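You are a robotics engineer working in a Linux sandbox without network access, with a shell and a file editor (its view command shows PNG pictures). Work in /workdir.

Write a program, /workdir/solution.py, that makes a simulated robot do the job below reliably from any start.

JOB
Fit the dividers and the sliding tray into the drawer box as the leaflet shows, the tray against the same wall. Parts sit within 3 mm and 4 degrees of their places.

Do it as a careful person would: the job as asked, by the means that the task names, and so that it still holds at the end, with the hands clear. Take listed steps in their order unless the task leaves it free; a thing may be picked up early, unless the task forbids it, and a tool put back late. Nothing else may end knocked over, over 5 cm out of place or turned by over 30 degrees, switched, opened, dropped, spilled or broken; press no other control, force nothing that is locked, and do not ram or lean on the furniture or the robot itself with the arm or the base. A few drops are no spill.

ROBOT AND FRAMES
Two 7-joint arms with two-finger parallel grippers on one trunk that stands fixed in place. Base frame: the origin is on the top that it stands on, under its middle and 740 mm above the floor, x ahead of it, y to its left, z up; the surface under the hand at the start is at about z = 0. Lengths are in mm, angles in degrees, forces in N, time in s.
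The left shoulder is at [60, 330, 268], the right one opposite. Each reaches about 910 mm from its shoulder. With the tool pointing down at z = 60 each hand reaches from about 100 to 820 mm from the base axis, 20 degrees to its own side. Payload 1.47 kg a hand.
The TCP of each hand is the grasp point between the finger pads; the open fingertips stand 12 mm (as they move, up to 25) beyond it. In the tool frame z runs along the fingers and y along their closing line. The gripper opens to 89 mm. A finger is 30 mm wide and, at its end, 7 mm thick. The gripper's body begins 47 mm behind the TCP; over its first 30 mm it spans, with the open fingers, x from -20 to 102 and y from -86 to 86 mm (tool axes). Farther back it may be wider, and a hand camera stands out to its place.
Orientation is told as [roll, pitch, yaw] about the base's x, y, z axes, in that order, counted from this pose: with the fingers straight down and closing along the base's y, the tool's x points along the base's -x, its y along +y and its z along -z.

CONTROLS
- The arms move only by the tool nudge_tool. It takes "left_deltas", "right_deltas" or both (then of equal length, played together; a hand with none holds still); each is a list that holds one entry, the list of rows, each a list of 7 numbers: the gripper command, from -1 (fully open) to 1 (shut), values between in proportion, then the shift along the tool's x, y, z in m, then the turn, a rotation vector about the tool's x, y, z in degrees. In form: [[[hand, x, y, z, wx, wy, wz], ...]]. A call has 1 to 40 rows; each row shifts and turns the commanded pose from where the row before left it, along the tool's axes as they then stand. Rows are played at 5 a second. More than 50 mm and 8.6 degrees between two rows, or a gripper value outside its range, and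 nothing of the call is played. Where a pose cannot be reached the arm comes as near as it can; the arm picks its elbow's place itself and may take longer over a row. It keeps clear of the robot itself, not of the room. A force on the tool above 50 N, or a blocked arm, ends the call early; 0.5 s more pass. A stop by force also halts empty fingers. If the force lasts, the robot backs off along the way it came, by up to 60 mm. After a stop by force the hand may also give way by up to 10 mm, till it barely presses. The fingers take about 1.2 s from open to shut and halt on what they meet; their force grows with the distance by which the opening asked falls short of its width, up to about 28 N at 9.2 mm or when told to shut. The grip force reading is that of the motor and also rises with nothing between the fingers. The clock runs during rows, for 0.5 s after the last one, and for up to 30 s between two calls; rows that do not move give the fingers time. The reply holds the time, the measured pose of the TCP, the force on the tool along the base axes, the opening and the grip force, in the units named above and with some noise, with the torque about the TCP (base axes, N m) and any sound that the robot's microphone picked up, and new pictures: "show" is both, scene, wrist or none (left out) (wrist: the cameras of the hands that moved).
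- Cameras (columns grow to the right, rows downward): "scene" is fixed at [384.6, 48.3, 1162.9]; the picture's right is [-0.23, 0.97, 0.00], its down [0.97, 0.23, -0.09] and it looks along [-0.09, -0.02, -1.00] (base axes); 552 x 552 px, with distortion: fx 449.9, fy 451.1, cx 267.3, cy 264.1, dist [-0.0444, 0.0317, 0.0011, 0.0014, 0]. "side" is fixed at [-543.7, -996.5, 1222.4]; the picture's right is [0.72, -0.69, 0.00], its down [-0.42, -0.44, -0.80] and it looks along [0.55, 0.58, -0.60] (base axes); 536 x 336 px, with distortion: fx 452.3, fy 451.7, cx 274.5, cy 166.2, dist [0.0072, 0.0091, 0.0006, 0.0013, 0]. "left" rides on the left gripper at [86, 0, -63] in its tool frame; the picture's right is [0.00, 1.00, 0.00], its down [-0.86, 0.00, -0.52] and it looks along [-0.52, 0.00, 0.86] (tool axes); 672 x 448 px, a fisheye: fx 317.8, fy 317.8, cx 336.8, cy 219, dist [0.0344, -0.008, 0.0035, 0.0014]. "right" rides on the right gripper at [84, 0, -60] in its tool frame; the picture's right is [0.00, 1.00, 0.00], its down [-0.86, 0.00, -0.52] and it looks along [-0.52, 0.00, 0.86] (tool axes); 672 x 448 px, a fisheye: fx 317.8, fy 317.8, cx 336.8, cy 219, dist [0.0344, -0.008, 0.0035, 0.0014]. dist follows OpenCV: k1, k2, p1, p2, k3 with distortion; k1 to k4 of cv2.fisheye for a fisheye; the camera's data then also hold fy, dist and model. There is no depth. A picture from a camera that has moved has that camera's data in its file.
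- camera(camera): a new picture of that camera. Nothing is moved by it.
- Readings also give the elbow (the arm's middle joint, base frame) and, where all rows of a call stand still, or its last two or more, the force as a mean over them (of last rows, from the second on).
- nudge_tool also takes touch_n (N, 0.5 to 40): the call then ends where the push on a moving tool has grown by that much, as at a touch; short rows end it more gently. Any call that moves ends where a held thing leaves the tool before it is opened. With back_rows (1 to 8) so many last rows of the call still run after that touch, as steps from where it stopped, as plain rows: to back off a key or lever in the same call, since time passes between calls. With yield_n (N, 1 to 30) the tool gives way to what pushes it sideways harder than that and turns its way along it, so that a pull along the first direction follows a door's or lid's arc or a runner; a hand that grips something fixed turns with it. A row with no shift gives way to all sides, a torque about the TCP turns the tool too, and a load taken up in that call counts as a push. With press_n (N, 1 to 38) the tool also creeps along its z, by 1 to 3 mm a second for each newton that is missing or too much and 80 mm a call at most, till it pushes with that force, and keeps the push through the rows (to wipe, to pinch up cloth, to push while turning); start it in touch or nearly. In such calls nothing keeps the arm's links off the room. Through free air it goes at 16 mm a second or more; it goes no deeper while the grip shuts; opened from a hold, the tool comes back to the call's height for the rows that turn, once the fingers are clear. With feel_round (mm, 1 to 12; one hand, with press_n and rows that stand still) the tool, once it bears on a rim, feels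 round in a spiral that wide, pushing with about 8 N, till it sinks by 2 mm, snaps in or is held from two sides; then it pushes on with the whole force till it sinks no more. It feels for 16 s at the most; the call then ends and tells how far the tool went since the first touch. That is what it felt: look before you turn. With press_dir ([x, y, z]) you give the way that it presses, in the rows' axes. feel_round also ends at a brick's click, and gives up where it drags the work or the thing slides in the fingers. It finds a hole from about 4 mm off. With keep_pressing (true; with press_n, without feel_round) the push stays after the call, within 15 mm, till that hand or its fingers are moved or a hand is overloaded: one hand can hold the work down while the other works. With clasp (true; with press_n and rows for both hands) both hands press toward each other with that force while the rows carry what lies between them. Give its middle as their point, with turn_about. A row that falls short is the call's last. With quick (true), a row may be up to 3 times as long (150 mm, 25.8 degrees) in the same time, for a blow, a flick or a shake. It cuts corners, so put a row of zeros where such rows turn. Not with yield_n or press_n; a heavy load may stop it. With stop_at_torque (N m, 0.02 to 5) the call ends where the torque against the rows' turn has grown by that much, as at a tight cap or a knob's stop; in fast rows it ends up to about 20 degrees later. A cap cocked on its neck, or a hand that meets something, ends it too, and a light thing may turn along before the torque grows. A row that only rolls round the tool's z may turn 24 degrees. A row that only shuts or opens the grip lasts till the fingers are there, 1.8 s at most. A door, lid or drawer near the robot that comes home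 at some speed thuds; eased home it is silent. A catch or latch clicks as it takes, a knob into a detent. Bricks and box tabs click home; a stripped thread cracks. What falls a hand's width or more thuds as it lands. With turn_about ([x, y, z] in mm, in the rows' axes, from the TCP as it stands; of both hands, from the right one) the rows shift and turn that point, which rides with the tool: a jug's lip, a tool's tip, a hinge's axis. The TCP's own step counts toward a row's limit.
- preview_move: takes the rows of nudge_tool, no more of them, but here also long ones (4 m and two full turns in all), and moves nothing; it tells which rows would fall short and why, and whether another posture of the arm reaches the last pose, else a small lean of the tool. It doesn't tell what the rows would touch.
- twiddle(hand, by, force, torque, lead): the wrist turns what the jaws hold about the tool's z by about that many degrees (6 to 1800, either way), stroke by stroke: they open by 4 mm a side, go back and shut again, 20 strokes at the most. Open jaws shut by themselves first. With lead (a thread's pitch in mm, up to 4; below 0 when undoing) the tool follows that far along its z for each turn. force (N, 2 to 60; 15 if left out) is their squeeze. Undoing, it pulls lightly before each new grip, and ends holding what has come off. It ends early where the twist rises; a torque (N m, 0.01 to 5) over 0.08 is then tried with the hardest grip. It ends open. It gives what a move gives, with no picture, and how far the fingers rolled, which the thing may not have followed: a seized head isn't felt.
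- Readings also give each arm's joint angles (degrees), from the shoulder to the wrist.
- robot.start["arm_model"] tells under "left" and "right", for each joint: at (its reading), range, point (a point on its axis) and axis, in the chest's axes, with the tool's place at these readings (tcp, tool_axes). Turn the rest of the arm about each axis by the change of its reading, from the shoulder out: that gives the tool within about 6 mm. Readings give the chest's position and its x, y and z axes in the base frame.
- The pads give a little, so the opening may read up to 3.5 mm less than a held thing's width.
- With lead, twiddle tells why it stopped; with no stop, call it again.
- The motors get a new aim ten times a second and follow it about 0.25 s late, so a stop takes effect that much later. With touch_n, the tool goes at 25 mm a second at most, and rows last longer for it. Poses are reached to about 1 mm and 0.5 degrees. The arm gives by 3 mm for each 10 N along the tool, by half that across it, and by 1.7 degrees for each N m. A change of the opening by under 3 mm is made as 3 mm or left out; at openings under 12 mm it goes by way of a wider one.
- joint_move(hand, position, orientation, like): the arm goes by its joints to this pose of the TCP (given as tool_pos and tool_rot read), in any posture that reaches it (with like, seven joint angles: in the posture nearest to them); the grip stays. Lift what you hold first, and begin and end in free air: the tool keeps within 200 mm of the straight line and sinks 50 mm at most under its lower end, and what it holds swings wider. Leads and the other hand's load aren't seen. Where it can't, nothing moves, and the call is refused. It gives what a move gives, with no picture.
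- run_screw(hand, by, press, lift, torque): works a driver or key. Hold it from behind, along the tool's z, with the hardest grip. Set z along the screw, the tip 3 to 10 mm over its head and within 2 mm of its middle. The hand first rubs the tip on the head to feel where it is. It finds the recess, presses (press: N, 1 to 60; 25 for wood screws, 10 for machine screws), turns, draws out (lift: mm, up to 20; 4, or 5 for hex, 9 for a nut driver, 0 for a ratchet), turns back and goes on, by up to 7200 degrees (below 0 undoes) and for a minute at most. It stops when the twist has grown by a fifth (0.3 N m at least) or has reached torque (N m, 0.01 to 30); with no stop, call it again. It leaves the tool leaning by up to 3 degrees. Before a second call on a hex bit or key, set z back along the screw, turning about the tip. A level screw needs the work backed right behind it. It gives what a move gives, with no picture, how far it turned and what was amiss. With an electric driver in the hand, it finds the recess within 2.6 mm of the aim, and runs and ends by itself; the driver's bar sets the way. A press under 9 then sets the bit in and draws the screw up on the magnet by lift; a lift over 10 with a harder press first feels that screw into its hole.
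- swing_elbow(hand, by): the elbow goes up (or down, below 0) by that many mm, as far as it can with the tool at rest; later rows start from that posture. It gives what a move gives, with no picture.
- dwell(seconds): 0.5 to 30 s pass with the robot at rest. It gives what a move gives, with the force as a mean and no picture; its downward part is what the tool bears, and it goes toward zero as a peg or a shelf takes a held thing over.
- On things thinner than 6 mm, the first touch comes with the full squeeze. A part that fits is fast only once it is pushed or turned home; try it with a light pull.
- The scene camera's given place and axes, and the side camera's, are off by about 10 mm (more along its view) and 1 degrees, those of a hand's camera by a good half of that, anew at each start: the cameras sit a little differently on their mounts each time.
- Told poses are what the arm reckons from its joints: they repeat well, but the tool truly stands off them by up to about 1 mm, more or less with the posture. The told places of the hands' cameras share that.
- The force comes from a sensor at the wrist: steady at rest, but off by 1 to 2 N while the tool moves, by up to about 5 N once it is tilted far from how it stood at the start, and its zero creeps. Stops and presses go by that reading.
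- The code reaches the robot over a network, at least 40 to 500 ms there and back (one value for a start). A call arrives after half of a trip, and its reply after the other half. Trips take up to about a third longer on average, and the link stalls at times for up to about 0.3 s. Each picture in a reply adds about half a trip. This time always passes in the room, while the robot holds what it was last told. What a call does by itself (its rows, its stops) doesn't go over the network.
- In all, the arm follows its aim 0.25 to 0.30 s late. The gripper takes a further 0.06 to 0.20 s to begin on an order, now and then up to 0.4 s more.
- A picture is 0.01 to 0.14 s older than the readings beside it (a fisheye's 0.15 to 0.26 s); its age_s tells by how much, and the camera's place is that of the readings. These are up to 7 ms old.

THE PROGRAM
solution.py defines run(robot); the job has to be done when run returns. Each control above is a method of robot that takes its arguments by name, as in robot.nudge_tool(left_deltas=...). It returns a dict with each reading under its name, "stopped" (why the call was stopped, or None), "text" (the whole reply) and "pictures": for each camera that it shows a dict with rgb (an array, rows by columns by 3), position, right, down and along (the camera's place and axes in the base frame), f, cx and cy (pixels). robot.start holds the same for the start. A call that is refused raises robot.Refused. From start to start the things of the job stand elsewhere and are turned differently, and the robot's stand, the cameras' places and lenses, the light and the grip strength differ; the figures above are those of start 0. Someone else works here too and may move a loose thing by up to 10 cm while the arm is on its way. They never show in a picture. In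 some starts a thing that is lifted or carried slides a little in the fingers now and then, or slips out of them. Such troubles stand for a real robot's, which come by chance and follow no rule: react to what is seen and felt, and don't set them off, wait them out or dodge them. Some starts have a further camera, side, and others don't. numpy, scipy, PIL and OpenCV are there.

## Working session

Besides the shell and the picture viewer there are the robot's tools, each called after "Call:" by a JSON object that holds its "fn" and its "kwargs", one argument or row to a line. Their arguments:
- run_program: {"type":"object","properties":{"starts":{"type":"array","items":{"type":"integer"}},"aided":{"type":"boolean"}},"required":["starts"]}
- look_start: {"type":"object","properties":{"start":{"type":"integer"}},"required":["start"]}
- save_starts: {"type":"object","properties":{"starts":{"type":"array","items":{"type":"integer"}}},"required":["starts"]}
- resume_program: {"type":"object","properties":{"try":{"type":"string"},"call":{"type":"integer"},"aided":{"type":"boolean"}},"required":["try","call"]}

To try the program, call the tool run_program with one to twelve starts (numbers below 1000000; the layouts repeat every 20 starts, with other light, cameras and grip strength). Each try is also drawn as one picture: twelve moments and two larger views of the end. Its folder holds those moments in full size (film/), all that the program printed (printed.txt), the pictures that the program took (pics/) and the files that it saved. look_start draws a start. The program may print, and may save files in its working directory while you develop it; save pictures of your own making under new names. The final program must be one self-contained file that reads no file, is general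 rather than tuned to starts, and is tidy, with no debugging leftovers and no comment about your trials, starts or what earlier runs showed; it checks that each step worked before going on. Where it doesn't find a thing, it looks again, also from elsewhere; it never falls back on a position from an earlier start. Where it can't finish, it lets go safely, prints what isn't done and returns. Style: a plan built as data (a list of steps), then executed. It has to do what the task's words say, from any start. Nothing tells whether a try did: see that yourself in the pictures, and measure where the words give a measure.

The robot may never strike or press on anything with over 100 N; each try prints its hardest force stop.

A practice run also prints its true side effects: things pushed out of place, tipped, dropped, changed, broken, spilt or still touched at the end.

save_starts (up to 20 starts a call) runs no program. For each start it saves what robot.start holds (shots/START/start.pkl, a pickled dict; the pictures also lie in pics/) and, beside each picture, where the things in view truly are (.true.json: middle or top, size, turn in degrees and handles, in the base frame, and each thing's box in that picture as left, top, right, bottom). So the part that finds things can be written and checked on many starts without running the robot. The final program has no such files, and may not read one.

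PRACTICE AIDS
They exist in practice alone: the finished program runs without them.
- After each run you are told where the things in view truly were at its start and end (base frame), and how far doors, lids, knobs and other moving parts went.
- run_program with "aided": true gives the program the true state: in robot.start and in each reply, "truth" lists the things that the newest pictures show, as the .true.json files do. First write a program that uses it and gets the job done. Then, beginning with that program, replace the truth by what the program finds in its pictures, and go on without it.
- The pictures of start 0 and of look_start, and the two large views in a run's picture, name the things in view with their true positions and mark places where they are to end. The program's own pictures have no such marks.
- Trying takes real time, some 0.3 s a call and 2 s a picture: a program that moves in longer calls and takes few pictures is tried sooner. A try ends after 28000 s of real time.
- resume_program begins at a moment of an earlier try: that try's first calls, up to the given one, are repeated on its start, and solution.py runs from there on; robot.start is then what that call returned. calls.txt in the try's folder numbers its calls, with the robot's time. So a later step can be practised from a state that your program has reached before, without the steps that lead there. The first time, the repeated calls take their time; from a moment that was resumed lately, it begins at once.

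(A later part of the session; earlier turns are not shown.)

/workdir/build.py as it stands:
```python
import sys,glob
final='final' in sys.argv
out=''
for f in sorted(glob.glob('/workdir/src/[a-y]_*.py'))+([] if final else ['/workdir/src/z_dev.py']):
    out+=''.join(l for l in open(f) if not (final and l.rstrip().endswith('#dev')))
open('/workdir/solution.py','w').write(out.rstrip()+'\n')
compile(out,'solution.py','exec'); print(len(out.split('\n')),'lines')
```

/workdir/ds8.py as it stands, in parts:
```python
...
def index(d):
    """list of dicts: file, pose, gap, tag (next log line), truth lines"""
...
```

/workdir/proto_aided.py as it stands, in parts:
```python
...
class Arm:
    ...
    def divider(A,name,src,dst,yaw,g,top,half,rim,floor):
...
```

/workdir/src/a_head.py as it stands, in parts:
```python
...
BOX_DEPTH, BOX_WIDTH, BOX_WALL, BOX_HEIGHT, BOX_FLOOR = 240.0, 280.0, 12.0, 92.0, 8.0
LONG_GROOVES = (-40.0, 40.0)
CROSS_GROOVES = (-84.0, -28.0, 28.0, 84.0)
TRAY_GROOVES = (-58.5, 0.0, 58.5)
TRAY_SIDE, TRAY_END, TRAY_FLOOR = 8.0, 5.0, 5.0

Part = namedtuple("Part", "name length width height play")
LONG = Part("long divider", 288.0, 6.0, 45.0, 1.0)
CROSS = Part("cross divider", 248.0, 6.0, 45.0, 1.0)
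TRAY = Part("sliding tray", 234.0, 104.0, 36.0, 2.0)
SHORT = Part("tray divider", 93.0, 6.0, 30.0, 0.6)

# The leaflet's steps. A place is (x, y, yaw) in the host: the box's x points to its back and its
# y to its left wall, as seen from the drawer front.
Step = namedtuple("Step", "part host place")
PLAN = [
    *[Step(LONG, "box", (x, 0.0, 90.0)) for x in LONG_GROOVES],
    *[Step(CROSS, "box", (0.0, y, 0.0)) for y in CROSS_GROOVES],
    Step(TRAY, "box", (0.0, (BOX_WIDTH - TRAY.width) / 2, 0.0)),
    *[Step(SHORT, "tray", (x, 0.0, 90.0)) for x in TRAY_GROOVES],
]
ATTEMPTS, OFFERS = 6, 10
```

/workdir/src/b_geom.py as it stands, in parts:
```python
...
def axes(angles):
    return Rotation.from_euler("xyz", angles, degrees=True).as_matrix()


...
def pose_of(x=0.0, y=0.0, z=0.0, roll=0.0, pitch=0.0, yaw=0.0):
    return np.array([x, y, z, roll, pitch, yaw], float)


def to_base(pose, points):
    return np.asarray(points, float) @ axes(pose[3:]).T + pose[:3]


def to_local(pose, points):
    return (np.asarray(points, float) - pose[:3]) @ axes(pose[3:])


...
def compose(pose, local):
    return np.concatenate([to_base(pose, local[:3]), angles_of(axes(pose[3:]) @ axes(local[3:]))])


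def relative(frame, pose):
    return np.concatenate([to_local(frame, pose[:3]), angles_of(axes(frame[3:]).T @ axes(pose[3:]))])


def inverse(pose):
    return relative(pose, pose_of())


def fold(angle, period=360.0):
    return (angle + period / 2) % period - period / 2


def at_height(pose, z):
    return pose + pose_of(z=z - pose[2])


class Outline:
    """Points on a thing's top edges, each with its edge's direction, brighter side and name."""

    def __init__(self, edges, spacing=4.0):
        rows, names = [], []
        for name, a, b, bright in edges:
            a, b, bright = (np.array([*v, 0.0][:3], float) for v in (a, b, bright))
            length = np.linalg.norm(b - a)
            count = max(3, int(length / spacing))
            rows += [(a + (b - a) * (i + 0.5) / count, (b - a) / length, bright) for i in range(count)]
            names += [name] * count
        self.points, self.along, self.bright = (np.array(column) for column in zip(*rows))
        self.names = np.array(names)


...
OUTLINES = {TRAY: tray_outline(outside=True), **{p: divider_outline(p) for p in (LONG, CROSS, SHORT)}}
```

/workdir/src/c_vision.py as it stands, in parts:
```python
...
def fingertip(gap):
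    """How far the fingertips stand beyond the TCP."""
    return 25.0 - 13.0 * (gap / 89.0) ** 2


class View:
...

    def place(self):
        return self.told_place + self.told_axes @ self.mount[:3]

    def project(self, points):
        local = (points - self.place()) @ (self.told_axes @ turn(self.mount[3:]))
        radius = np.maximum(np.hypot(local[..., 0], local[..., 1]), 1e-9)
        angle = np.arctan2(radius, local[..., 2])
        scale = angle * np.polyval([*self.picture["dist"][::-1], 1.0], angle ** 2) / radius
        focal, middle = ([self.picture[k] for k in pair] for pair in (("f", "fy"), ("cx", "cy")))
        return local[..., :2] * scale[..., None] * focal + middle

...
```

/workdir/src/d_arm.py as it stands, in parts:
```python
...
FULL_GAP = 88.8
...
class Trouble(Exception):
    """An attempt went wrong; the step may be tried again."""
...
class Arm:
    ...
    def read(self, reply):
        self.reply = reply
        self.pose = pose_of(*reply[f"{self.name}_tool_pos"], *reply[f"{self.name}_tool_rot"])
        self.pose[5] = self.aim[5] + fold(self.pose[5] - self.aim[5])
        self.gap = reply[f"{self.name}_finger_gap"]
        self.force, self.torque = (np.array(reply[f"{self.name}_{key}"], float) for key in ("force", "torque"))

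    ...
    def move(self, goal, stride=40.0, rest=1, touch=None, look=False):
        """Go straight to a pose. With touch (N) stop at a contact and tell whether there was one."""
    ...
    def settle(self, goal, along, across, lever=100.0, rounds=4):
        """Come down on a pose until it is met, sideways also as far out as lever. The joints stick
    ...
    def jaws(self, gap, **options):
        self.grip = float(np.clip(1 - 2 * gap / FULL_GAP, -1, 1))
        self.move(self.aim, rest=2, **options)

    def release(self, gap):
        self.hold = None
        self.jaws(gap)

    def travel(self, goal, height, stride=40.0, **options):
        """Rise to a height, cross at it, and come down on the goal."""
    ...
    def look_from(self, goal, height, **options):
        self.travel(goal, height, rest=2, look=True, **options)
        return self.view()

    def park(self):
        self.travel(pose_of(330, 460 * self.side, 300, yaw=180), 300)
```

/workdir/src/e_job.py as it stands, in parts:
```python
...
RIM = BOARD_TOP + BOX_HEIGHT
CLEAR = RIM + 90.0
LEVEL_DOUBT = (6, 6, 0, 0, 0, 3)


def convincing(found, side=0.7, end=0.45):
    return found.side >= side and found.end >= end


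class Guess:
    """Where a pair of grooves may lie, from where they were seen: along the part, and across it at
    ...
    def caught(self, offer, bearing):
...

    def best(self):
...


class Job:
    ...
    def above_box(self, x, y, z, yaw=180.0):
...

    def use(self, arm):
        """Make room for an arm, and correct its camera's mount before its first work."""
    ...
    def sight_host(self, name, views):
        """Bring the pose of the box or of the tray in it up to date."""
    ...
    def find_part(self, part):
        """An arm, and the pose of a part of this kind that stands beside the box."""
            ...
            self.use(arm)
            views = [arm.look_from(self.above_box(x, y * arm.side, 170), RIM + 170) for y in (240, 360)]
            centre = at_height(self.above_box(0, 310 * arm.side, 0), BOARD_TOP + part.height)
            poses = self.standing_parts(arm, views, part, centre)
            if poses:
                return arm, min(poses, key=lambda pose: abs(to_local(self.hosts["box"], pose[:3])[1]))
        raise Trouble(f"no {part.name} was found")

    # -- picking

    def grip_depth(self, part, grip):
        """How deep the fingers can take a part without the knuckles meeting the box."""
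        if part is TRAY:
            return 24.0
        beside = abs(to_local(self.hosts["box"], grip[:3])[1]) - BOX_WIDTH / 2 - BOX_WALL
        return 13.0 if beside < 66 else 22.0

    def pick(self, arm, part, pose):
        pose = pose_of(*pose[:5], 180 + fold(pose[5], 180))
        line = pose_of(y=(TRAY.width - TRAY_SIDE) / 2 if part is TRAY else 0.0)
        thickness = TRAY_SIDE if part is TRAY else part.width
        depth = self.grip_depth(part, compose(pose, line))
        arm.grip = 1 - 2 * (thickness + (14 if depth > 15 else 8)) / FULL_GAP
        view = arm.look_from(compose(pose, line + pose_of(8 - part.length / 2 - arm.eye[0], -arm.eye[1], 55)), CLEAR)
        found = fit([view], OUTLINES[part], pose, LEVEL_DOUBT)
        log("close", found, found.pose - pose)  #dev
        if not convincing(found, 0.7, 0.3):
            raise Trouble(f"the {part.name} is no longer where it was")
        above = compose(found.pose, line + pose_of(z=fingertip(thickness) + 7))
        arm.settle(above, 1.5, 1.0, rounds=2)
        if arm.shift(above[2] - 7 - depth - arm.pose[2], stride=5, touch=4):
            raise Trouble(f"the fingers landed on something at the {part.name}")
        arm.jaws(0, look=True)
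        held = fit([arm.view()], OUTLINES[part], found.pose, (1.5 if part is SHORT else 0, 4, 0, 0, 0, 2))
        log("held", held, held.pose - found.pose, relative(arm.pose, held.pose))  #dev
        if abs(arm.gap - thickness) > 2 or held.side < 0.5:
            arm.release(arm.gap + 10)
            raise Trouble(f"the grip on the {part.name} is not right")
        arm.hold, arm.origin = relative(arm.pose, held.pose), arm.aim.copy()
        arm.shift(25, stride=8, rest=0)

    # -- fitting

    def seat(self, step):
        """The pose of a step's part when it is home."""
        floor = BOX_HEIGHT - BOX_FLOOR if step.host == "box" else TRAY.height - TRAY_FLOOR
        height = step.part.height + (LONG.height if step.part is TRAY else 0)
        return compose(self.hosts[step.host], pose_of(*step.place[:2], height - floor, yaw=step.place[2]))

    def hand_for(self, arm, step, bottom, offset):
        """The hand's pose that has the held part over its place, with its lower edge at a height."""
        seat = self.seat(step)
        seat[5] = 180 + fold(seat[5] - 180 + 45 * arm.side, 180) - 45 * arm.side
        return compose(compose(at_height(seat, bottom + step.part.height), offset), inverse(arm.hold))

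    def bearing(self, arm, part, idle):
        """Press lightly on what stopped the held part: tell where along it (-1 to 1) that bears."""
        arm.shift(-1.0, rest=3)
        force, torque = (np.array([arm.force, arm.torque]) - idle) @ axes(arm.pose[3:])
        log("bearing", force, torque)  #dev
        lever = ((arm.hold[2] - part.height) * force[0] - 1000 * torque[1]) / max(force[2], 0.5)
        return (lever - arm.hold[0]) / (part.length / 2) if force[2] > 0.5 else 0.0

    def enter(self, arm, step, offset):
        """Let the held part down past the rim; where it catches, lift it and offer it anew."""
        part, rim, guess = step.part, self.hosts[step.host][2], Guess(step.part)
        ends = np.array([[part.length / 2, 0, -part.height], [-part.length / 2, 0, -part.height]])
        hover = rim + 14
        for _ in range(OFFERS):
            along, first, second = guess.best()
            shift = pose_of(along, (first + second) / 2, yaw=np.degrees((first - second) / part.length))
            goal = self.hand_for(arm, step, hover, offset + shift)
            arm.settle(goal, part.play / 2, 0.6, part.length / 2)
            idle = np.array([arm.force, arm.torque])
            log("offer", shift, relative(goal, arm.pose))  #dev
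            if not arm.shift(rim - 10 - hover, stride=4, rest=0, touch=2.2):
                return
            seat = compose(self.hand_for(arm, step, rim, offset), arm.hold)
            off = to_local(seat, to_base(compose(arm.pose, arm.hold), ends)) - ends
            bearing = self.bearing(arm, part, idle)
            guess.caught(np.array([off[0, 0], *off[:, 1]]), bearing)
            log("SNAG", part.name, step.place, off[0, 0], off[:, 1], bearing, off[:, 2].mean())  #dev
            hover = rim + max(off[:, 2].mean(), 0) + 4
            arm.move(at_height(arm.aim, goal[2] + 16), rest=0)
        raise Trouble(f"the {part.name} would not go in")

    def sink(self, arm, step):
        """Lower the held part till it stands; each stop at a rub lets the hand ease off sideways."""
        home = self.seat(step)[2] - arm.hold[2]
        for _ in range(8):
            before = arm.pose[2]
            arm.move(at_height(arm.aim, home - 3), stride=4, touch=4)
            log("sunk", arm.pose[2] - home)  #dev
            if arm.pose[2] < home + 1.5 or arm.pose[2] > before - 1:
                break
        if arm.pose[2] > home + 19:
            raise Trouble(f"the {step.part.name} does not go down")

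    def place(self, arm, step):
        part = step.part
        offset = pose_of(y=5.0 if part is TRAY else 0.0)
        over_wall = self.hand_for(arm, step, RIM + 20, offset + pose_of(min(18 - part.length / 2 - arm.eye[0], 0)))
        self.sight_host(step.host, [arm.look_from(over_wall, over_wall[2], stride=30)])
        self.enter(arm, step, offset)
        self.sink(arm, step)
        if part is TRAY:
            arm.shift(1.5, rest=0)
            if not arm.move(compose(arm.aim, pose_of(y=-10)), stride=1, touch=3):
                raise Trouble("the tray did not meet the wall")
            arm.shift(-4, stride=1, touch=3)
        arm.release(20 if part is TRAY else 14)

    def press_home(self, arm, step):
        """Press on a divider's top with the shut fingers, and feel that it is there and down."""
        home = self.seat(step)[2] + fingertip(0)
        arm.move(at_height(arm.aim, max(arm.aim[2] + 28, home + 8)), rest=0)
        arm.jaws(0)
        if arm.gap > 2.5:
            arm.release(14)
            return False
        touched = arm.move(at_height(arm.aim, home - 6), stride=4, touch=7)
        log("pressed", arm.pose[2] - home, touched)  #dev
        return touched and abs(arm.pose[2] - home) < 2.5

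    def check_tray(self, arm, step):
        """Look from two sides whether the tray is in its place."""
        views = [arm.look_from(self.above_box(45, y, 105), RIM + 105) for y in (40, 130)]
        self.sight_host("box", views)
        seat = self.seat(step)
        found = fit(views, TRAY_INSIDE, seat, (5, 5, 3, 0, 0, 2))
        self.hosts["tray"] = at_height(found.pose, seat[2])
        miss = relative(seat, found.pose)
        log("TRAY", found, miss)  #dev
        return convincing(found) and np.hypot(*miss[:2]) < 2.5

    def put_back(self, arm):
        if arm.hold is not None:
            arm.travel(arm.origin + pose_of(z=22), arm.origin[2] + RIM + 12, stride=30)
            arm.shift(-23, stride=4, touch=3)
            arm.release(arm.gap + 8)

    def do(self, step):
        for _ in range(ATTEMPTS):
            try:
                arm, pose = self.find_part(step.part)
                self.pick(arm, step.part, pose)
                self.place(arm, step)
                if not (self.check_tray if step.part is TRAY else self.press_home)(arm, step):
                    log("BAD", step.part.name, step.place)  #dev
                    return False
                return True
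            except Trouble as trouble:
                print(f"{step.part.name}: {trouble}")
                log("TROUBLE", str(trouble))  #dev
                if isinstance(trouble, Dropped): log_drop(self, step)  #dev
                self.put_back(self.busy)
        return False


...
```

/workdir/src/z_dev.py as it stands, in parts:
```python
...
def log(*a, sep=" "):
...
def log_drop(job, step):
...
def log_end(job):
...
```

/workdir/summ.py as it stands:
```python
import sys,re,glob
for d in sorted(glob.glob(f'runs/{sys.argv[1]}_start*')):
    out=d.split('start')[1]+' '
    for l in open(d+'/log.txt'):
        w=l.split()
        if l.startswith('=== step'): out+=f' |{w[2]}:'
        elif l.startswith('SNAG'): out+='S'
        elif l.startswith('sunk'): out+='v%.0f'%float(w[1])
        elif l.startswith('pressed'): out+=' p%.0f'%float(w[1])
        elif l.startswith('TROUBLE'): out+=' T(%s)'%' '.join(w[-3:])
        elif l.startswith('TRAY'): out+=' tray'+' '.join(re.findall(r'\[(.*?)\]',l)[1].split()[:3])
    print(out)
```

```bash
cd /workdir && python3 - <<'E'
import glob,re,numpy as np
for d in sorted(glob.glob('runs/011_*')+glob.glob('runs/008_*')):
    try: L=open(d+'/log.txt').read().split('\n')
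    except: continue
    for l in L:
        if l.startswith('TRUE held'):
            a,b=[np.array(x.split(),float) for x in re.findall(r'\[(.*?)\]',l)]
            h={'long':22.5,'cross':22.5,'tray':15,'sliding':18}[l.split()[2]]
            e=a-(b[:3]-[0,0,h])
            if l.split()[2]=='sliding': print(d[5:],l.split()[2],e.round(1),l.split()[-2:]); continue
            if abs(e).max()>1.5 or int(l.split()[-1])>1: print(d[5:],l.split()[2],e.round(1),l.split()[-2:])
E
grep -h "DROP\|lies" runs/011_*/log.txt runs/008_*/log.txt | cut -c1-260; grep -c "TRUE held" runs/011_*/log.txt
```

```text
008_start100 long [-1.8  0.6  0.4] ['-90.00', '0']
008_start100 cross [-2.   0.2  0.6] ['0.00', '0']
008_start101 cross [ 0.3 -1.9  0.2] ['0.00', '1']
008_start101 cross [ 0.6 -1.5 -0.4] ['0.00', '0']
008_start102 long [ 0.1 -1.5 -7.3] ['-90.00', '0']
008_start102 cross [-1.  -1.5  0.2] ['0.00', '0']
008_start102 cross [ 0.4 -1.  -4.5] ['0.00', '0']
008_start103 long [-1.   0.5 -8.9] ['-90.00', '0']
008_start103 long [-1.6  0.   0.4] ['-90.00', '0']
008_start104 cross [-0.4  0.9 -2.2] ['0.00', '0']
008_start105 long [ 1.8 -0.6  0.3] ['-90.00', '0']
008_start105 long [ 2.  -0.2  0.2] ['-90.00', '0']
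008_start107 cross [ -0.7  -2.4 -17.1] ['0.00', '2']
008_start108 cross [ 0.3  1.8 -0.7] ['0.00', '1']
008_start109 cross [ 41.1  55.3 -40.6] ['0.00', '11']
008_start110 cross [-0.4 -1.9  0.2] ['0.00', '1']
008_start111 cross [ 42.8  55.6 -43.9] ['0.00', '1']
011_start101 cross [-0.5 -2.1  0. ] ['0.00', '0']
011_start105 sliding [-0.3  1.1 -0.1] ['-90.00', '1']
011_start105 tray [ 1.6 -0.2 -0.3] ['90.00', '0']
011_start109 cross [-1.8  0.4  0.2] ['0.00', '0']
011_start109 cross [-1.7  0.5 -0.4] ['0.00', '0']
011_start109 sliding [ 0.4 -1.  -0.6] ['-90.00', '0']
011_start109 tray [ 1.9 -0.8 -0.2] ['90.00', '1']
011_start110 sliding [-0.4 -0.2  0.3] ['-90.00', '0']
011_start110 sliding [ 0.4 -0.5  0.1] ['-90.00', '0']
011_start110 sliding [ 0.2 -0.   0.2] ['-90.00', '0']
011_start110 tray [ 1.7 -0.2 -0.5] ['90.00', '0']
DROP cross divider [369.6 321.4  98.5   0.1   0.  180. ] from [369.06 321.12  73.35   0.09  -0.09 180.  ]
  lies {'name': 'cross divider', 'centre': [371.0, 321.0, 35.0], 'size': [248.0, 6.0, 45.0], 'yaw': 0.0, 'tilt': 0, 'foot_top_z': [12.0, 57.0]}
  lies {'name': 'cross divider', 'centre': [371.0, 357.0, 35.0], 'size': [248.0, 6.0, 45.0], 'yaw': 0.0, 'tilt': 0, 'foot_top_z': [12.0, 57.0]}
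  lies {'name': 'cross divider', 'centre': [371.0, 429.0, 35.0], 'size': [248.0, 6.0, 45.0], 'yaw': 0.0, 'tilt': 0, 'foot_top_z': [12.0, 57.0]}
  lies {'name': 'cross divider', 'centre': [371.0, 465.0, 35.0], 'size': [248.0, 6.0, 45.0], 'yaw': 0.0, 'tilt': 0, 'foot_top_z': [12.0, 57.0]}
DROP cross divider [369.3 321.8  97.8   0.    0.  180.2] from [369.27 321.55  72.5    0.     0.   180.18]
  lies {'name': 'cross divider', 'centre': [370.0, 321.0, 35.0], 'size': [248.0, 6.0, 45.0], 'yaw': 0.0, 'tilt': 0, 'foot_top_z': [12.0, 57.0]}
  lies {'name': 'cross divider', 'centre': [371.0, 357.0, 35.0], 'size': [248.0, 6.0, 45.0], 'yaw': 0.0, 'tilt': 0, 'foot_top_z': [12.0, 57.0]}
  lies {'name': 'cross divider', 'centre': [371.0, 429.0, 35.0], 'size': [248.0, 6.0, 45.0], 'yaw': 0.0, 'tilt': 0, 'foot_top_z': [12.0, 57.0]}
  lies {'name': 'cross divider', 'centre': [371.0, 465.0, 35.0], 'size': [248.0, 6.0, 45.0], 'yaw': 0.0, 'tilt': 0, 'foot_top_z': [12.0, 57.0]}
DROP cross divider [369.7 321.7  98.4   0.1   0.1 180. ] from [368.93 321.37  72.84   0.01  -0.04 180.12]
  lies {'name': 'cross divider', 'centre': [370.0, 321.0, 35.0], 'size': [248.0, 6.0, 45.0], 'yaw': 0.0, 'tilt': 0, 'foot_top_z': [12.0, 57.0]}
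  lies {'name': 'cross divider', 'centre': [371.0, 357.0, 35.0], 'size': [248.0, 6.0, 45.0], 'yaw': 0.0, 'tilt': 0, 'foot_top_z': [12.0, 57.0]}
  lies {'name': 'cross divider', 'centre': [371.0, 429.0, 35.0], 'size': [248.0, 6.0, 45.0], 'yaw': 0.0, 'tilt': 0, 'foot_top_z': [12.0, 57.0]}
  lies {'name': 'cross divider', 'centre': [371.0, 465.0, 35.0], 'size': [248.0, 6.0, 45.0], 'yaw': 0.0, 'tilt': 0, 'foot_top_z': [12.0, 57.0]}
DROP cross divider [369.7 464.6  87.   -0.1  -0.1 180. ] from [369.17 464.43  61.72  -0.09  -0.09 180.03]
  lies {'name': 'cross divider', 'centre': [381.0, 40.0, 43.0], 'size': [248.0, 6.0, 45.0], 'yaw': 0.0, 'tilt': 0, 'foot_top_z': [20.0, 65.0]}
  lies {'name': 'cross divider', 'centre': [381.0, 96.0, 43.0], 'size': [248.0, 6.0, 45.0], 'yaw': 0.0, 'tilt': 0, 'foot_top_z': [20.0, 65.0]}
  lies {'name': 'cross divider', 'centre': [381.0, 152.0, 43.0], 'size': [248.0, 6.0, 45.0], 'yaw': 0.0, 'tilt': 0, 'foot_top_z': [20.0, 65.0]}
  lies {'name': 'cross divider', 'centre': [370.0, 465.0, 35.0], 'size': [248.0, 6.0, 45.0], 'yaw': 0.0, 'tilt': 0, 'foot_top_z': [12.0, 57.0]}
DROP cross divider [369.4 270.3 187.2  -0.1   0.1 180.1] from [369.85 270.23  72.54  -0.09   0.   179.98]
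  lies {'name': 'cross divider', 'centre': [372.0, 271.0, 35.0], 'size': [248.0, 6.0, 45.0], 'yaw': 0.0, 'tilt': 0, 'foot_top_z': [12.0, 57.0]}
  lies {'name': 'cross divider', 'centre': [371.0, 307.0, 35.0], 'size': [248.0, 6.0, 45.0], 'yaw': 0.0, 'tilt': 0, 'foot_top_z': [12.0, 57.0]}
  lies {'name': 'cross divider', 'centre': [371.0, 379.0, 35.0], 'size': [248.0, 6.0, 45.0], 'yaw': 0.0, 'tilt': 0, 'foot_top_z': [12.0, 57.0]}
  lies {'name': 'cross divider', 'centre': [371.0, 415.0, 35.0], 'size': [248.0, 6.0, 45.0], 'yaw': 0.0, 'tilt': 0, 'foot_top_z': [12.0, 57.0]}
DROP cross divider [401.8 256.4 178.   -0.2  -0.1 180. ] from [369.89 414.47  62.19   0.09   0.   179.9 ]
  lies {'name': 'cross divider', 'centre': [382.0, -9.0, 102.0], 'size': [248.0, 6.0, 45.0], 'yaw': 0.0, 'tilt': 3, 'foot_top_z': [73.0, 130.0]}
  lies {'name': 'cross divider', 'centre': [381.0, 46.0, 92.0], 'size': [248.0, 6.0, 45.0], 'yaw': 0.0, 'tilt': 2, 'foot_top_z': [65.0, 120.0]}
  lies {'name': 'cross divider', 'centre': [381.0, 102.0, 83.0], 'size': [248.0, 6.0, 45.0], 'yaw': 0.0, 'tilt': 3, 'foot_top_z': [55.0, 111.0]}
  lies {'name': 'cross divider', 'centre': [389.0, 334.0, 49.0], 'size': [248.0, 6.0, 45.0], 'yaw': 0.0, 'tilt': 0, 'foot_top_z': [26.0, 71.0]}
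DROP long divider [360.7  88.7 177.    0.1   0.1 151.8] from [370.67 193.52  61.62   0.     0.09 180.19]
  lies {'name': 'long divider', 'centre': [364.0, 168.0, 46.0], 'size': [288.0, 6.0, 45.0], 'yaw': 0.0, 'tilt': 35, 'foot_top_z': [26.0, 66.0]}
  lies {'name': 'long divider', 'centre': [371.0, 301.0, 35.0], 'size': [288.0, 6.0, 45.0], 'yaw': 0.0, 'tilt': 0, 'foot_top_z': [12.0, 57.0]}
runs/011_start101/log.txt:3
runs/011_start105/log.txt:15
runs/011_start107/log.txt:2
runs/011_start109/log.txt:14
runs/011_start110/log.txt:12
runs/011_start111/log.txt:2
```

```bash
cd /workdir && ls runs/011_start110 runs/011_start110/pics | head -60; cat runs/011_start110/printed.txt | tail -30; cat vt.py ds8.py
```

```text
runs/011_start110:
calls.txt
film
film.png
log.txt
pics
printed.txt
solution.py

runs/011_start110/pics:
000_left.json
000_left.png
000_right.json
000_right.png
000_scene.json
000_scene.png
000_side.json
000_side.png
004_left.json
004_left.png
006_left.json
006_left.png
007_left.json
007_left.png
009_left.json
009_left.png
010_left.json
010_left.png
013_left.json
013_left.png
014_left.json
014_left.png
017_left.json
017_left.png
019_left.json
019_left.png
021_left.json
021_left.png
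025_left.json
025_left.png
029_left.json
029_left.png
117_left.json
117_left.png
119_left.json
119_left.png
121_left.json
121_left.png
125_left.json
125_left.png
128_left.json
128_left.png
192_left.json
192_left.png
193_left.json
193_left.png
196_left.json
196_left.png
200_left.json
200_left.png
cross divider: the fingers landed on something at the cross divider
cross divider: the fingers landed on something at the cross divider
cross divider: the fingers landed on something at the cross divider
sliding tray: the box is not where it was
sliding tray: the box is not where it was
sliding tray: the sliding tray is no longer where it was

clock 844.3
import numpy as np,json,cv2,glob,time
exec(''.join(open(f'/workdir/src/{n}.py').read() for n in ['a_head','b_geom','c_vision']))
import lib, ds
TOLD={'left':np.array([86,0,-63.]),'right':np.array([84,0,-60.])}
def view(f,mount,gap=20):
    c=lib.load(f); C=np.stack([c['right'],c['down'],c['along']],1)
    T=np.array([[0,1,0],[-.856,0,-.517],[-.517,0,.856]]).T
    R=C@T.T; p=c['position']-R@TOLD['left' if 'left' in f else 'right']
    h=np.r_[p,angles_of(R@np.diag([-1,1,-1]))]; v=View(c,mount,h,gap); v.hand=h; return v
def draw(v,items,sc=2,mask=True):
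    im=v.picture['rgb'].copy()
    if mask: im[v.clear==0]=im[v.clear==0]*.6+[0,80,0]
    im=cv2.resize(im,None,fx=sc,fy=sc,interpolation=cv2.INTER_CUBIC)
    for o,p in items:
        for u in (v.project(to_base(p,o.points))+.5)*sc-.5:
            if abs(u).max()<5000: cv2.circle(im,tuple(np.round(u*16).astype(int).tolist()),16,(255,0,255),-1,cv2.LINE_AA,4)
    return im
def boxy(s): return [t for t in lib.truth(s%20) if t['name']=='drawer box'][0]['centre'][1]
np.set_printoptions(precision=2,suppress=True,linewidth=200)
import re,glob,numpy as np
from vt import *
def arr(t): return np.array([float(v) for v in t.split()])
def index(d):
    """list of dicts: file, pose, gap, tag (next log line), truth lines"""
    L=open(d+'/log.txt').read().split('\n')
    fs=sorted((f for f in glob.glob(d+'/pics/*.png') if not f.split('/')[-1].startswith('000')),key=lambda f:int(f.split('/')[-1].split('_')[0]))
    out=[];step=None
    for i,l in enumerate(L):
        if l.startswith('=== step'): step=int(l.split()[2])
        if l.startswith('  . ') and ' PIC' in l:
            m=re.match(r'  \. (.) \[(.*?)\] err \[(.*?)\].*gap ([\d.]+)',l)
            nxt=L[i+1]
            tr=[x for x in L[max(0,i-4):i] if x.startswith('TRUE')]
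            out.append(dict(arm=m[1],pose=arr(m[2])+arr(m[3]),gap=float(m[4]),next=nxt,true=tr,step=step))
    assert len(out)==len(fs),(len(out),len(fs))
    for o,f in zip(out,fs): o['file']=f
    return out
def mk(o,mount):
    return View(lib.load(o['file']),mount,o['pose'],o['gap'])
def calib(I,arm,by):
    S=[o for o in I if o['arm']==arm and o['next'].startswith('sighting')][:6]
    mount=np.zeros(6); V=[mk(o,mount) for o in S]
    sg=[arr(re.search(r'\[(.*?)\]',o['next'])[1]) for o in S]
    f=fit(V,BOX_RIM,pose_of(381,by,BOARD_TOP+BOX_HEIGHT),(15,15,.3,0,0,5),(30,5,3,2),sg)
    return mount,f,V
```

```bash
cd /workdir && cp -r src src_011 && python3 - <<'E'
import re
def sub(f,a,b):
    s=open(f).read(); assert s.count(a)==1,(f,a,s.count(a)); open(f,'w').write(s.replace(a,b))
sub('src/a_head.py','''Part = namedtuple("Part", "name length width height play")
LONG = Part("long divider", 288.0, 6.0, 45.0, 1.0)
CROSS = Part("cross divider", 248.0, 6.0, 45.0, 1.0)
TRAY = Part("sliding tray", 234.0, 104.0, 36.0, 2.0)
SHORT = Part("tray divider", 93.0, 6.0, 30.0, 0.6)
''','''# play: how far a part may be off along its length; touch: the push (N) it takes without turning in the grip
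Part = namedtuple("Part", "name length width height play touch")
LONG = Part("long divider", 288.0, 6.0, 45.0, 1.2, 2.4)
CROSS = Part("cross divider", 248.0, 6.0, 45.0, 1.2, 2.6)
TRAY = Part("sliding tray", 234.0, 104.0, 36.0, 2.0, 3.0)
SHORT = Part("tray divider", 93.0, 6.0, 30.0, 0.7, 4.0)
''')
sub('src/a_head.py','''Step = namedtuple("Step", "part host place")
PLAN = [
    *[Step(LONG, "box", (x, 0.0, 90.0)) for x in LONG_GROOVES],
    *[Step(CROSS, "box", (0.0, y, 0.0)) for y in CROSS_GROOVES],
    Step(TRAY, "box", (0.0, (BOX_WIDTH - TRAY.width) / 2, 0.0)),
    *[Step(SHORT, "tray", (x, 0.0, 90.0)) for x in TRAY_GROOVES],
]''','''Step = namedtuple("Step", "action part host place")
TRAY_STEP = Step("fit", TRAY, "box", (0.0, (BOX_WIDTH - TRAY.width) / 2, 0.0))
PLAN = [
    *[Step("fit", LONG, "box", (x, 0.0, 90.0)) for x in LONG_GROOVES],
    *[Step("fit", CROSS, "box", (0.0, y, 0.0)) for y in CROSS_GROOVES],
    TRAY_STEP,
    *[Step("fit", SHORT, "tray", (x, 0.0, 90.0)) for x in TRAY_GROOVES],
    TRAY_STEP._replace(action="align"),
]''')
sub('src/b_geom.py','''class Outline:''','''def block(part, margin=0.0):
    """A part's body as slices along its length: the four corners of each."""
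    half = part.width / 2 + margin
    return np.array([[(x, y, z) for y in (-half, half) for z in (margin, -part.height - margin)]
                     for x in np.linspace(-1, 1, 13) * (part.length / 2 + margin)])


class Outline:''')
sub('src/c_vision.py','''    def place(self):
        return self.told''','''    def hide(self, part, pose):
        """Leave out what a part at this pose covers."""
        slices = self.project(to_base(pose, block(part, 2.0))).astype(np.int32)
        for pair in zip(slices, slices[1:]):
            cv2.fillConvexPoly(self.clear, cv2.convexHull(np.concatenate(pair)), 0)
        return self

    def place(self):
        return self.told''')
s=open('src/e_job.py').read()
a=s.index('    # -- picking'); 
s=s[:a]+'''    # -- picking

    def grip_depth(self, step, top):
        """How deep the fingers can take a part without the knuckles meeting the box, here or at its place."""
        if step.part is TRAY:
            return 24.0
        depth = 22.0
        for pose in (top, self.seat(step)):
            sideways = np.abs(to_local(self.hosts["box"], to_base(pose, [(0, y, 0) for y in range(-66, 67, 3)]))[:, :2])
            into_wall = (sideways - (BOX_DEPTH / 2, BOX_WIDTH / 2)).max(1)
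            if np.any((into_wall > 0) & (into_wall < BOX_WALL)):
                depth = min(depth, pose[2] + fingertip(0) + KNUCKLES - RIM)
        return depth

    def pick(self, arm, step, pose):
        part, pose = step.part, pose_of(*pose[:5], 180 + fold(pose[5], 180))
        line = pose_of(y=(TRAY.width - TRAY_SIDE) / 2 if part is TRAY else 0.0)
        thickness = TRAY_SIDE if part is TRAY else part.width
        depth = self.grip_depth(step, compose(pose, line))
        arm.grip = 1 - 2 * (thickness + (14 if depth > 15 else 8)) / FULL_GAP
        view = arm.look_from(compose(pose, line + pose_of(8 - part.length / 2 - arm.eye[0], -arm.eye[1], 55)), CLEAR)
        found = fit([view], OUTLINES[part], pose, (6, 6, 1.5 if part is TRAY else 0, 0, 0, 3))
        log("close", found, found.pose - pose)  #dev
        if not convincing(found, 0.7, 0.3):
            raise Trouble(f"the {part.name} is no longer where it was")
        pose = at_height(found.pose, pose[2])
        above = compose(pose, line + pose_of(z=fingertip(thickness) + 7))
        arm.settle(above, 1.5, 1.0, rounds=2)
        if arm.shift(above[2] - 7 - depth - arm.pose[2], stride=5, touch=4):
            raise Trouble(f"the fingers landed on something at the {part.name}")
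        arm.jaws(0, look=True)
        held = fit([arm.view()], OUTLINES[part], pose, (0, 4, 0, 0, 0, 2))
        log("held", held, held.pose - pose, relative(arm.pose, held.pose))  #dev
        if abs(arm.gap - thickness) > 2 or held.side < 0.5:
            arm.release(arm.gap + 10)
            raise Trouble(f"the grip on the {part.name} is not right")
        arm.hold, arm.origin = relative(arm.pose, held.pose), arm.aim.copy()
        arm.shift(25, stride=8, rest=0)

    # -- fitting

    def seat(self, step):
        """The pose of a step's part when it is home."""
        floor = BOX_HEIGHT - BOX_FLOOR if step.host == "box" else TRAY.height - TRAY_FLOOR
        height = step.part.height + (LONG.height if step.part is TRAY else 0)
        return compose(self.hosts[step.host], pose_of(*step.place[:2], height - floor, yaw=step.place[2]))

    def hand_for(self, arm, step, bottom, offset):
        """The hand's pose that has the held part over its place, with its lower edge at a height."""
        seat = self.seat(step)
        seat[5] = 180 + fold(seat[5] - 180 + 45 * arm.side, 180) - 45 * arm.side
        return compose(compose(at_height(seat, bottom + step.part.height), offset), inverse(arm.hold))

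    def look_ahead(self, arm, step, offset):
        """Carry the held part over its place and see from there how its host stands."""
        over_wall = self.hand_for(arm, step, RIM + 30, offset + pose_of(9 - step.part.length / 2 - arm.eye[0]))
        view = arm.look_from(over_wall, over_wall[2], stride=30)
        self.sight_host(step.host, [view.hide(step.part, compose(arm.pose, arm.hold))])

    def lower(self, arm, part, z):
        """Lower the held part to a height, past mere brushes. If it comes to bear on something,
        tell where along it (-1 to 1)."""
        idle = np.array([arm.force, arm.torque])
        for _ in range(4):
            if not arm.move(at_height(arm.aim, z), stride=3, rest=0, touch=part.touch):
                return None
            arm.shift(-1.5, rest=3)
            force, torque = (np.array([arm.force, arm.torque]) - idle) @ axes(arm.pose[3:])
            log("probe", force, torque)  #dev
            if force[2] > 1.0 or abs(torque[1]) > 0.12:
                lever = ((arm.hold[2] - part.height) * force[0] - 1000 * torque[1]) / max(force[2], 0.5)
                return (lever - arm.hold[0]) / (part.length / 2)
        return 0.0

    def enter(self, arm, step, offset):
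        """Let the held part down past the rim; where it catches, lift it and offer it anew."""
        part, rim, guess = step.part, self.hosts[step.host][2], Guess(step.part)
        ends = np.array([[part.length / 2, 0, -part.height], [-part.length / 2, 0, -part.height]])
        hover = rim + 18
        for _ in range(OFFERS):
            along, first, second = guess.best()
            shift = pose_of(along, (first + second) / 2, yaw=np.degrees((first - second) / part.length))
            goal = self.hand_for(arm, step, hover, offset + shift)
            arm.settle(goal, part.play / 2, 0.7, part.length / 2, rounds=3)
            log("offer", shift, relative(goal, arm.pose))  #dev
            bearing = self.lower(arm, part, goal[2] - hover + rim - 10)
            if bearing is None:
                return
            seat = compose(self.hand_for(arm, step, rim, offset), arm.hold)
            off = to_local(seat, to_base(compose(arm.pose, arm.hold), ends)) - ends
            guess.caught(np.array([off[0, 0], *off[:, 1]]), bearing)
            log("SNAG", part.name, step.place, off[0, 0], off[:, 1], bearing, off[:, 2].mean())  #dev
            hover = rim + max(off[:, 2].mean(), 0) + 6
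            arm.move(at_height(arm.aim, max(goal[2], arm.aim[2]) + 14), rest=0)
            if step.host == "tray":
                self.look_ahead(arm, step, offset)
        raise Trouble(f"the {part.name} would not go in")

    def sink(self, arm, step):
        """Lower the held part till it stands, pushing harder only where it stops on the way."""
        home, pushes = self.seat(step)[2] - arm.hold[2], [4, 8, 12]
        for _ in range(10):
            before = arm.pose[2]
            arm.move(at_height(arm.aim, home - 3), stride=4, touch=pushes[0])
            log("sunk", arm.pose[2] - home)  #dev
            if arm.pose[2] > before - 1:
                pushes.pop(0)
            if arm.pose[2] < home + 1.5 or not pushes:
                break
        if arm.pose[2] > home + 19:
            raise Trouble(f"the {step.part.name} does not go down")

    def slide_tray(self, arm, tray):
        """With a hold on the tray, which stands at this pose, square it and bring it up to the wall."""
        seat, grip = at_height(self.seat(TRAY_STEP), tray[2]), relative(tray, arm.pose)
        seat[5] = tray[5] + fold(seat[5] - tray[5], 180)
        wall = pose_of(*axes(self.hosts["box"][3:])[:, 1])
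        goal = at_height(compose(seat, grip), arm.aim[2] + 0.5)
        met = arm.move(goal - 1.5 * wall, stride=2, touch=3) or arm.move(goal + 5 * wall, stride=1, touch=3)
        log("slid", arm.pose - goal, met)  #dev

    def press_home(self, arm, step):
        """Press on a divider's top with the shut fingers, and feel that it is there and down."""
        home = self.seat(step)[2] + fingertip(0)
        arm.move(at_height(arm.aim, max(arm.aim[2] + 28, home + 8)), rest=0)
        arm.jaws(0)
        if arm.gap > 2.5:
            arm.release(14)
            return False
        touched = arm.move(at_height(arm.aim, home - 6), stride=3, touch=4 if step.part is SHORT else 7)
        log("pressed", arm.pose[2] - home, touched)  #dev
        return touched and abs(arm.pose[2] - home) < 2.5

    def tray_miss(self, arm):
        """Look from two places how far the tray is from where it belongs."""
        views = [arm.look_from(self.above_box(45, y, 105), RIM + 105) for y in (40, 130)]
        self.sight_host("box", views)
        self.hosts["tray"] = self.seat(TRAY_STEP)
        self.sight_host("tray", views)
        miss = relative(self.seat(TRAY_STEP), self.hosts["tray"])
        log("TRAY", miss)  #dev
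        return np.hypot(*miss[:2]) + abs(miss[5])

    def put_back(self, arm):
        if arm.hold is not None:
            arm.travel(arm.origin + pose_of(z=40), arm.origin[2] + RIM + 20, stride=30)
            for _ in range(4):
                arm.settle(arm.origin + pose_of(z=22), 1.0, 0.7, rounds=3)
                if not arm.shift(-23, stride=4, touch=3) or arm.pose[2] < arm.origin[2] + 4:
                    break
                arm.shift(20, rest=0)
            arm.release(arm.gap + 8)

    # -- the plan's actions

    def fit(self, step):
        part = step.part
        arm, pose = self.find_part(part)
        self.pick(arm, step, pose)
        offset = pose_of(y=5.0 if part is TRAY else 0.0)
        self.look_ahead(arm, step, offset)
        self.enter(arm, step, offset)
        self.sink(arm, step)
        held = compose(arm.pose, arm.hold)
        if part is TRAY:
            self.slide_tray(arm, held)
            arm.shift(-3, stride=1, touch=3)
        elif part is SHORT:
            across = pose_of(*step.place[:2], yaw=step.place[2])
            across[5] += 180 * (abs(fold(held[5] - self.seat(step)[5])) > 90)
            self.slide_tray(arm, compose(held, inverse(across)))
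        arm.release(20 if part is TRAY else 14)
        if not (self.tray_miss(arm) < 20 if part is TRAY else self.press_home(arm, step)):
            log("BAD", step.part.name, step.place)  #dev
            return False
        return True

    def align(self, step):
        """Make sure that the tray stands against its wall; if not, slide it there by its middle divider."""
        arm = self.right
        self.use(arm)
        if self.tray_miss(arm) < 1.8:
            return True
        grip = compose(self.hosts["tray"], pose_of(z=fingertip(0) - 15, yaw=270))
        arm.grip = 1 - 2 * 20 / FULL_GAP
        arm.travel(grip + pose_of(z=25), CLEAR)
        if arm.shift(-25, stride=5, touch=4):
            raise Trouble("the fingers landed on something at the tray")
        arm.jaws(0)
        self.slide_tray(arm, self.hosts["tray"])
        arm.release(16)
        if self.tray_miss(arm) > 1.8:
            raise Trouble("the tray is not yet against its wall")
        return True

    def do(self, step):
        for _ in range(ATTEMPTS):
            try:
                return getattr(self, step.action)(step)
            except Trouble as trouble:
                print(f"{step.part.name}: {trouble}")
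                log("TROUBLE", str(trouble))  #dev
                if isinstance(trouble, Dropped): log_drop(self, step)  #dev
                self.put_back(self.busy)
        return False


def run(robot):
    job = Job(robot)
    for number, step in enumerate(PLAN):
        log("=== step", number, step)  #dev
        if not job.do(step):
            print("Not done:", ", ".join(later.part.name for later in PLAN[number:]))
            break
    job.busy.park()
    log_end(job)  #dev
'''
s=s.replace('LEVEL_DOUBT = (6, 6, 0, 0, 0, 3)\n','KNUCKLES = 32.0\n')
open('src/e_job.py','w').write(s)
s=open('summ.py').read()
s=s.replace("elif l.startswith('TRAY'): out+=' tray'+' '.join(re.findall(r'\\[(.*?)\\]',l)[1].split()[:3])","elif l.startswith('TRAY'): out+=' tray'+','.join(re.findall(r'\\[(.*?)\\]',l)[0].split()[:2])\n        elif l.startswith('probe'): out+='.'")
open('summ.py','w').write(s)
E
python3 build.py; cat summ.py | tail -5
```

```text
821 lines
        elif l.startswith('pressed'): out+=' p%.0f'%float(w[1])
        elif l.startswith('TROUBLE'): out+=' T(%s)'%' '.join(w[-3:])
        elif l.startswith('TRAY'): out+=' tray'+','.join(re.findall(r'\[(.*?)\]',l)[0].split()[:2])
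        elif l.startswith('probe'): out+='.'
    print(out)
```

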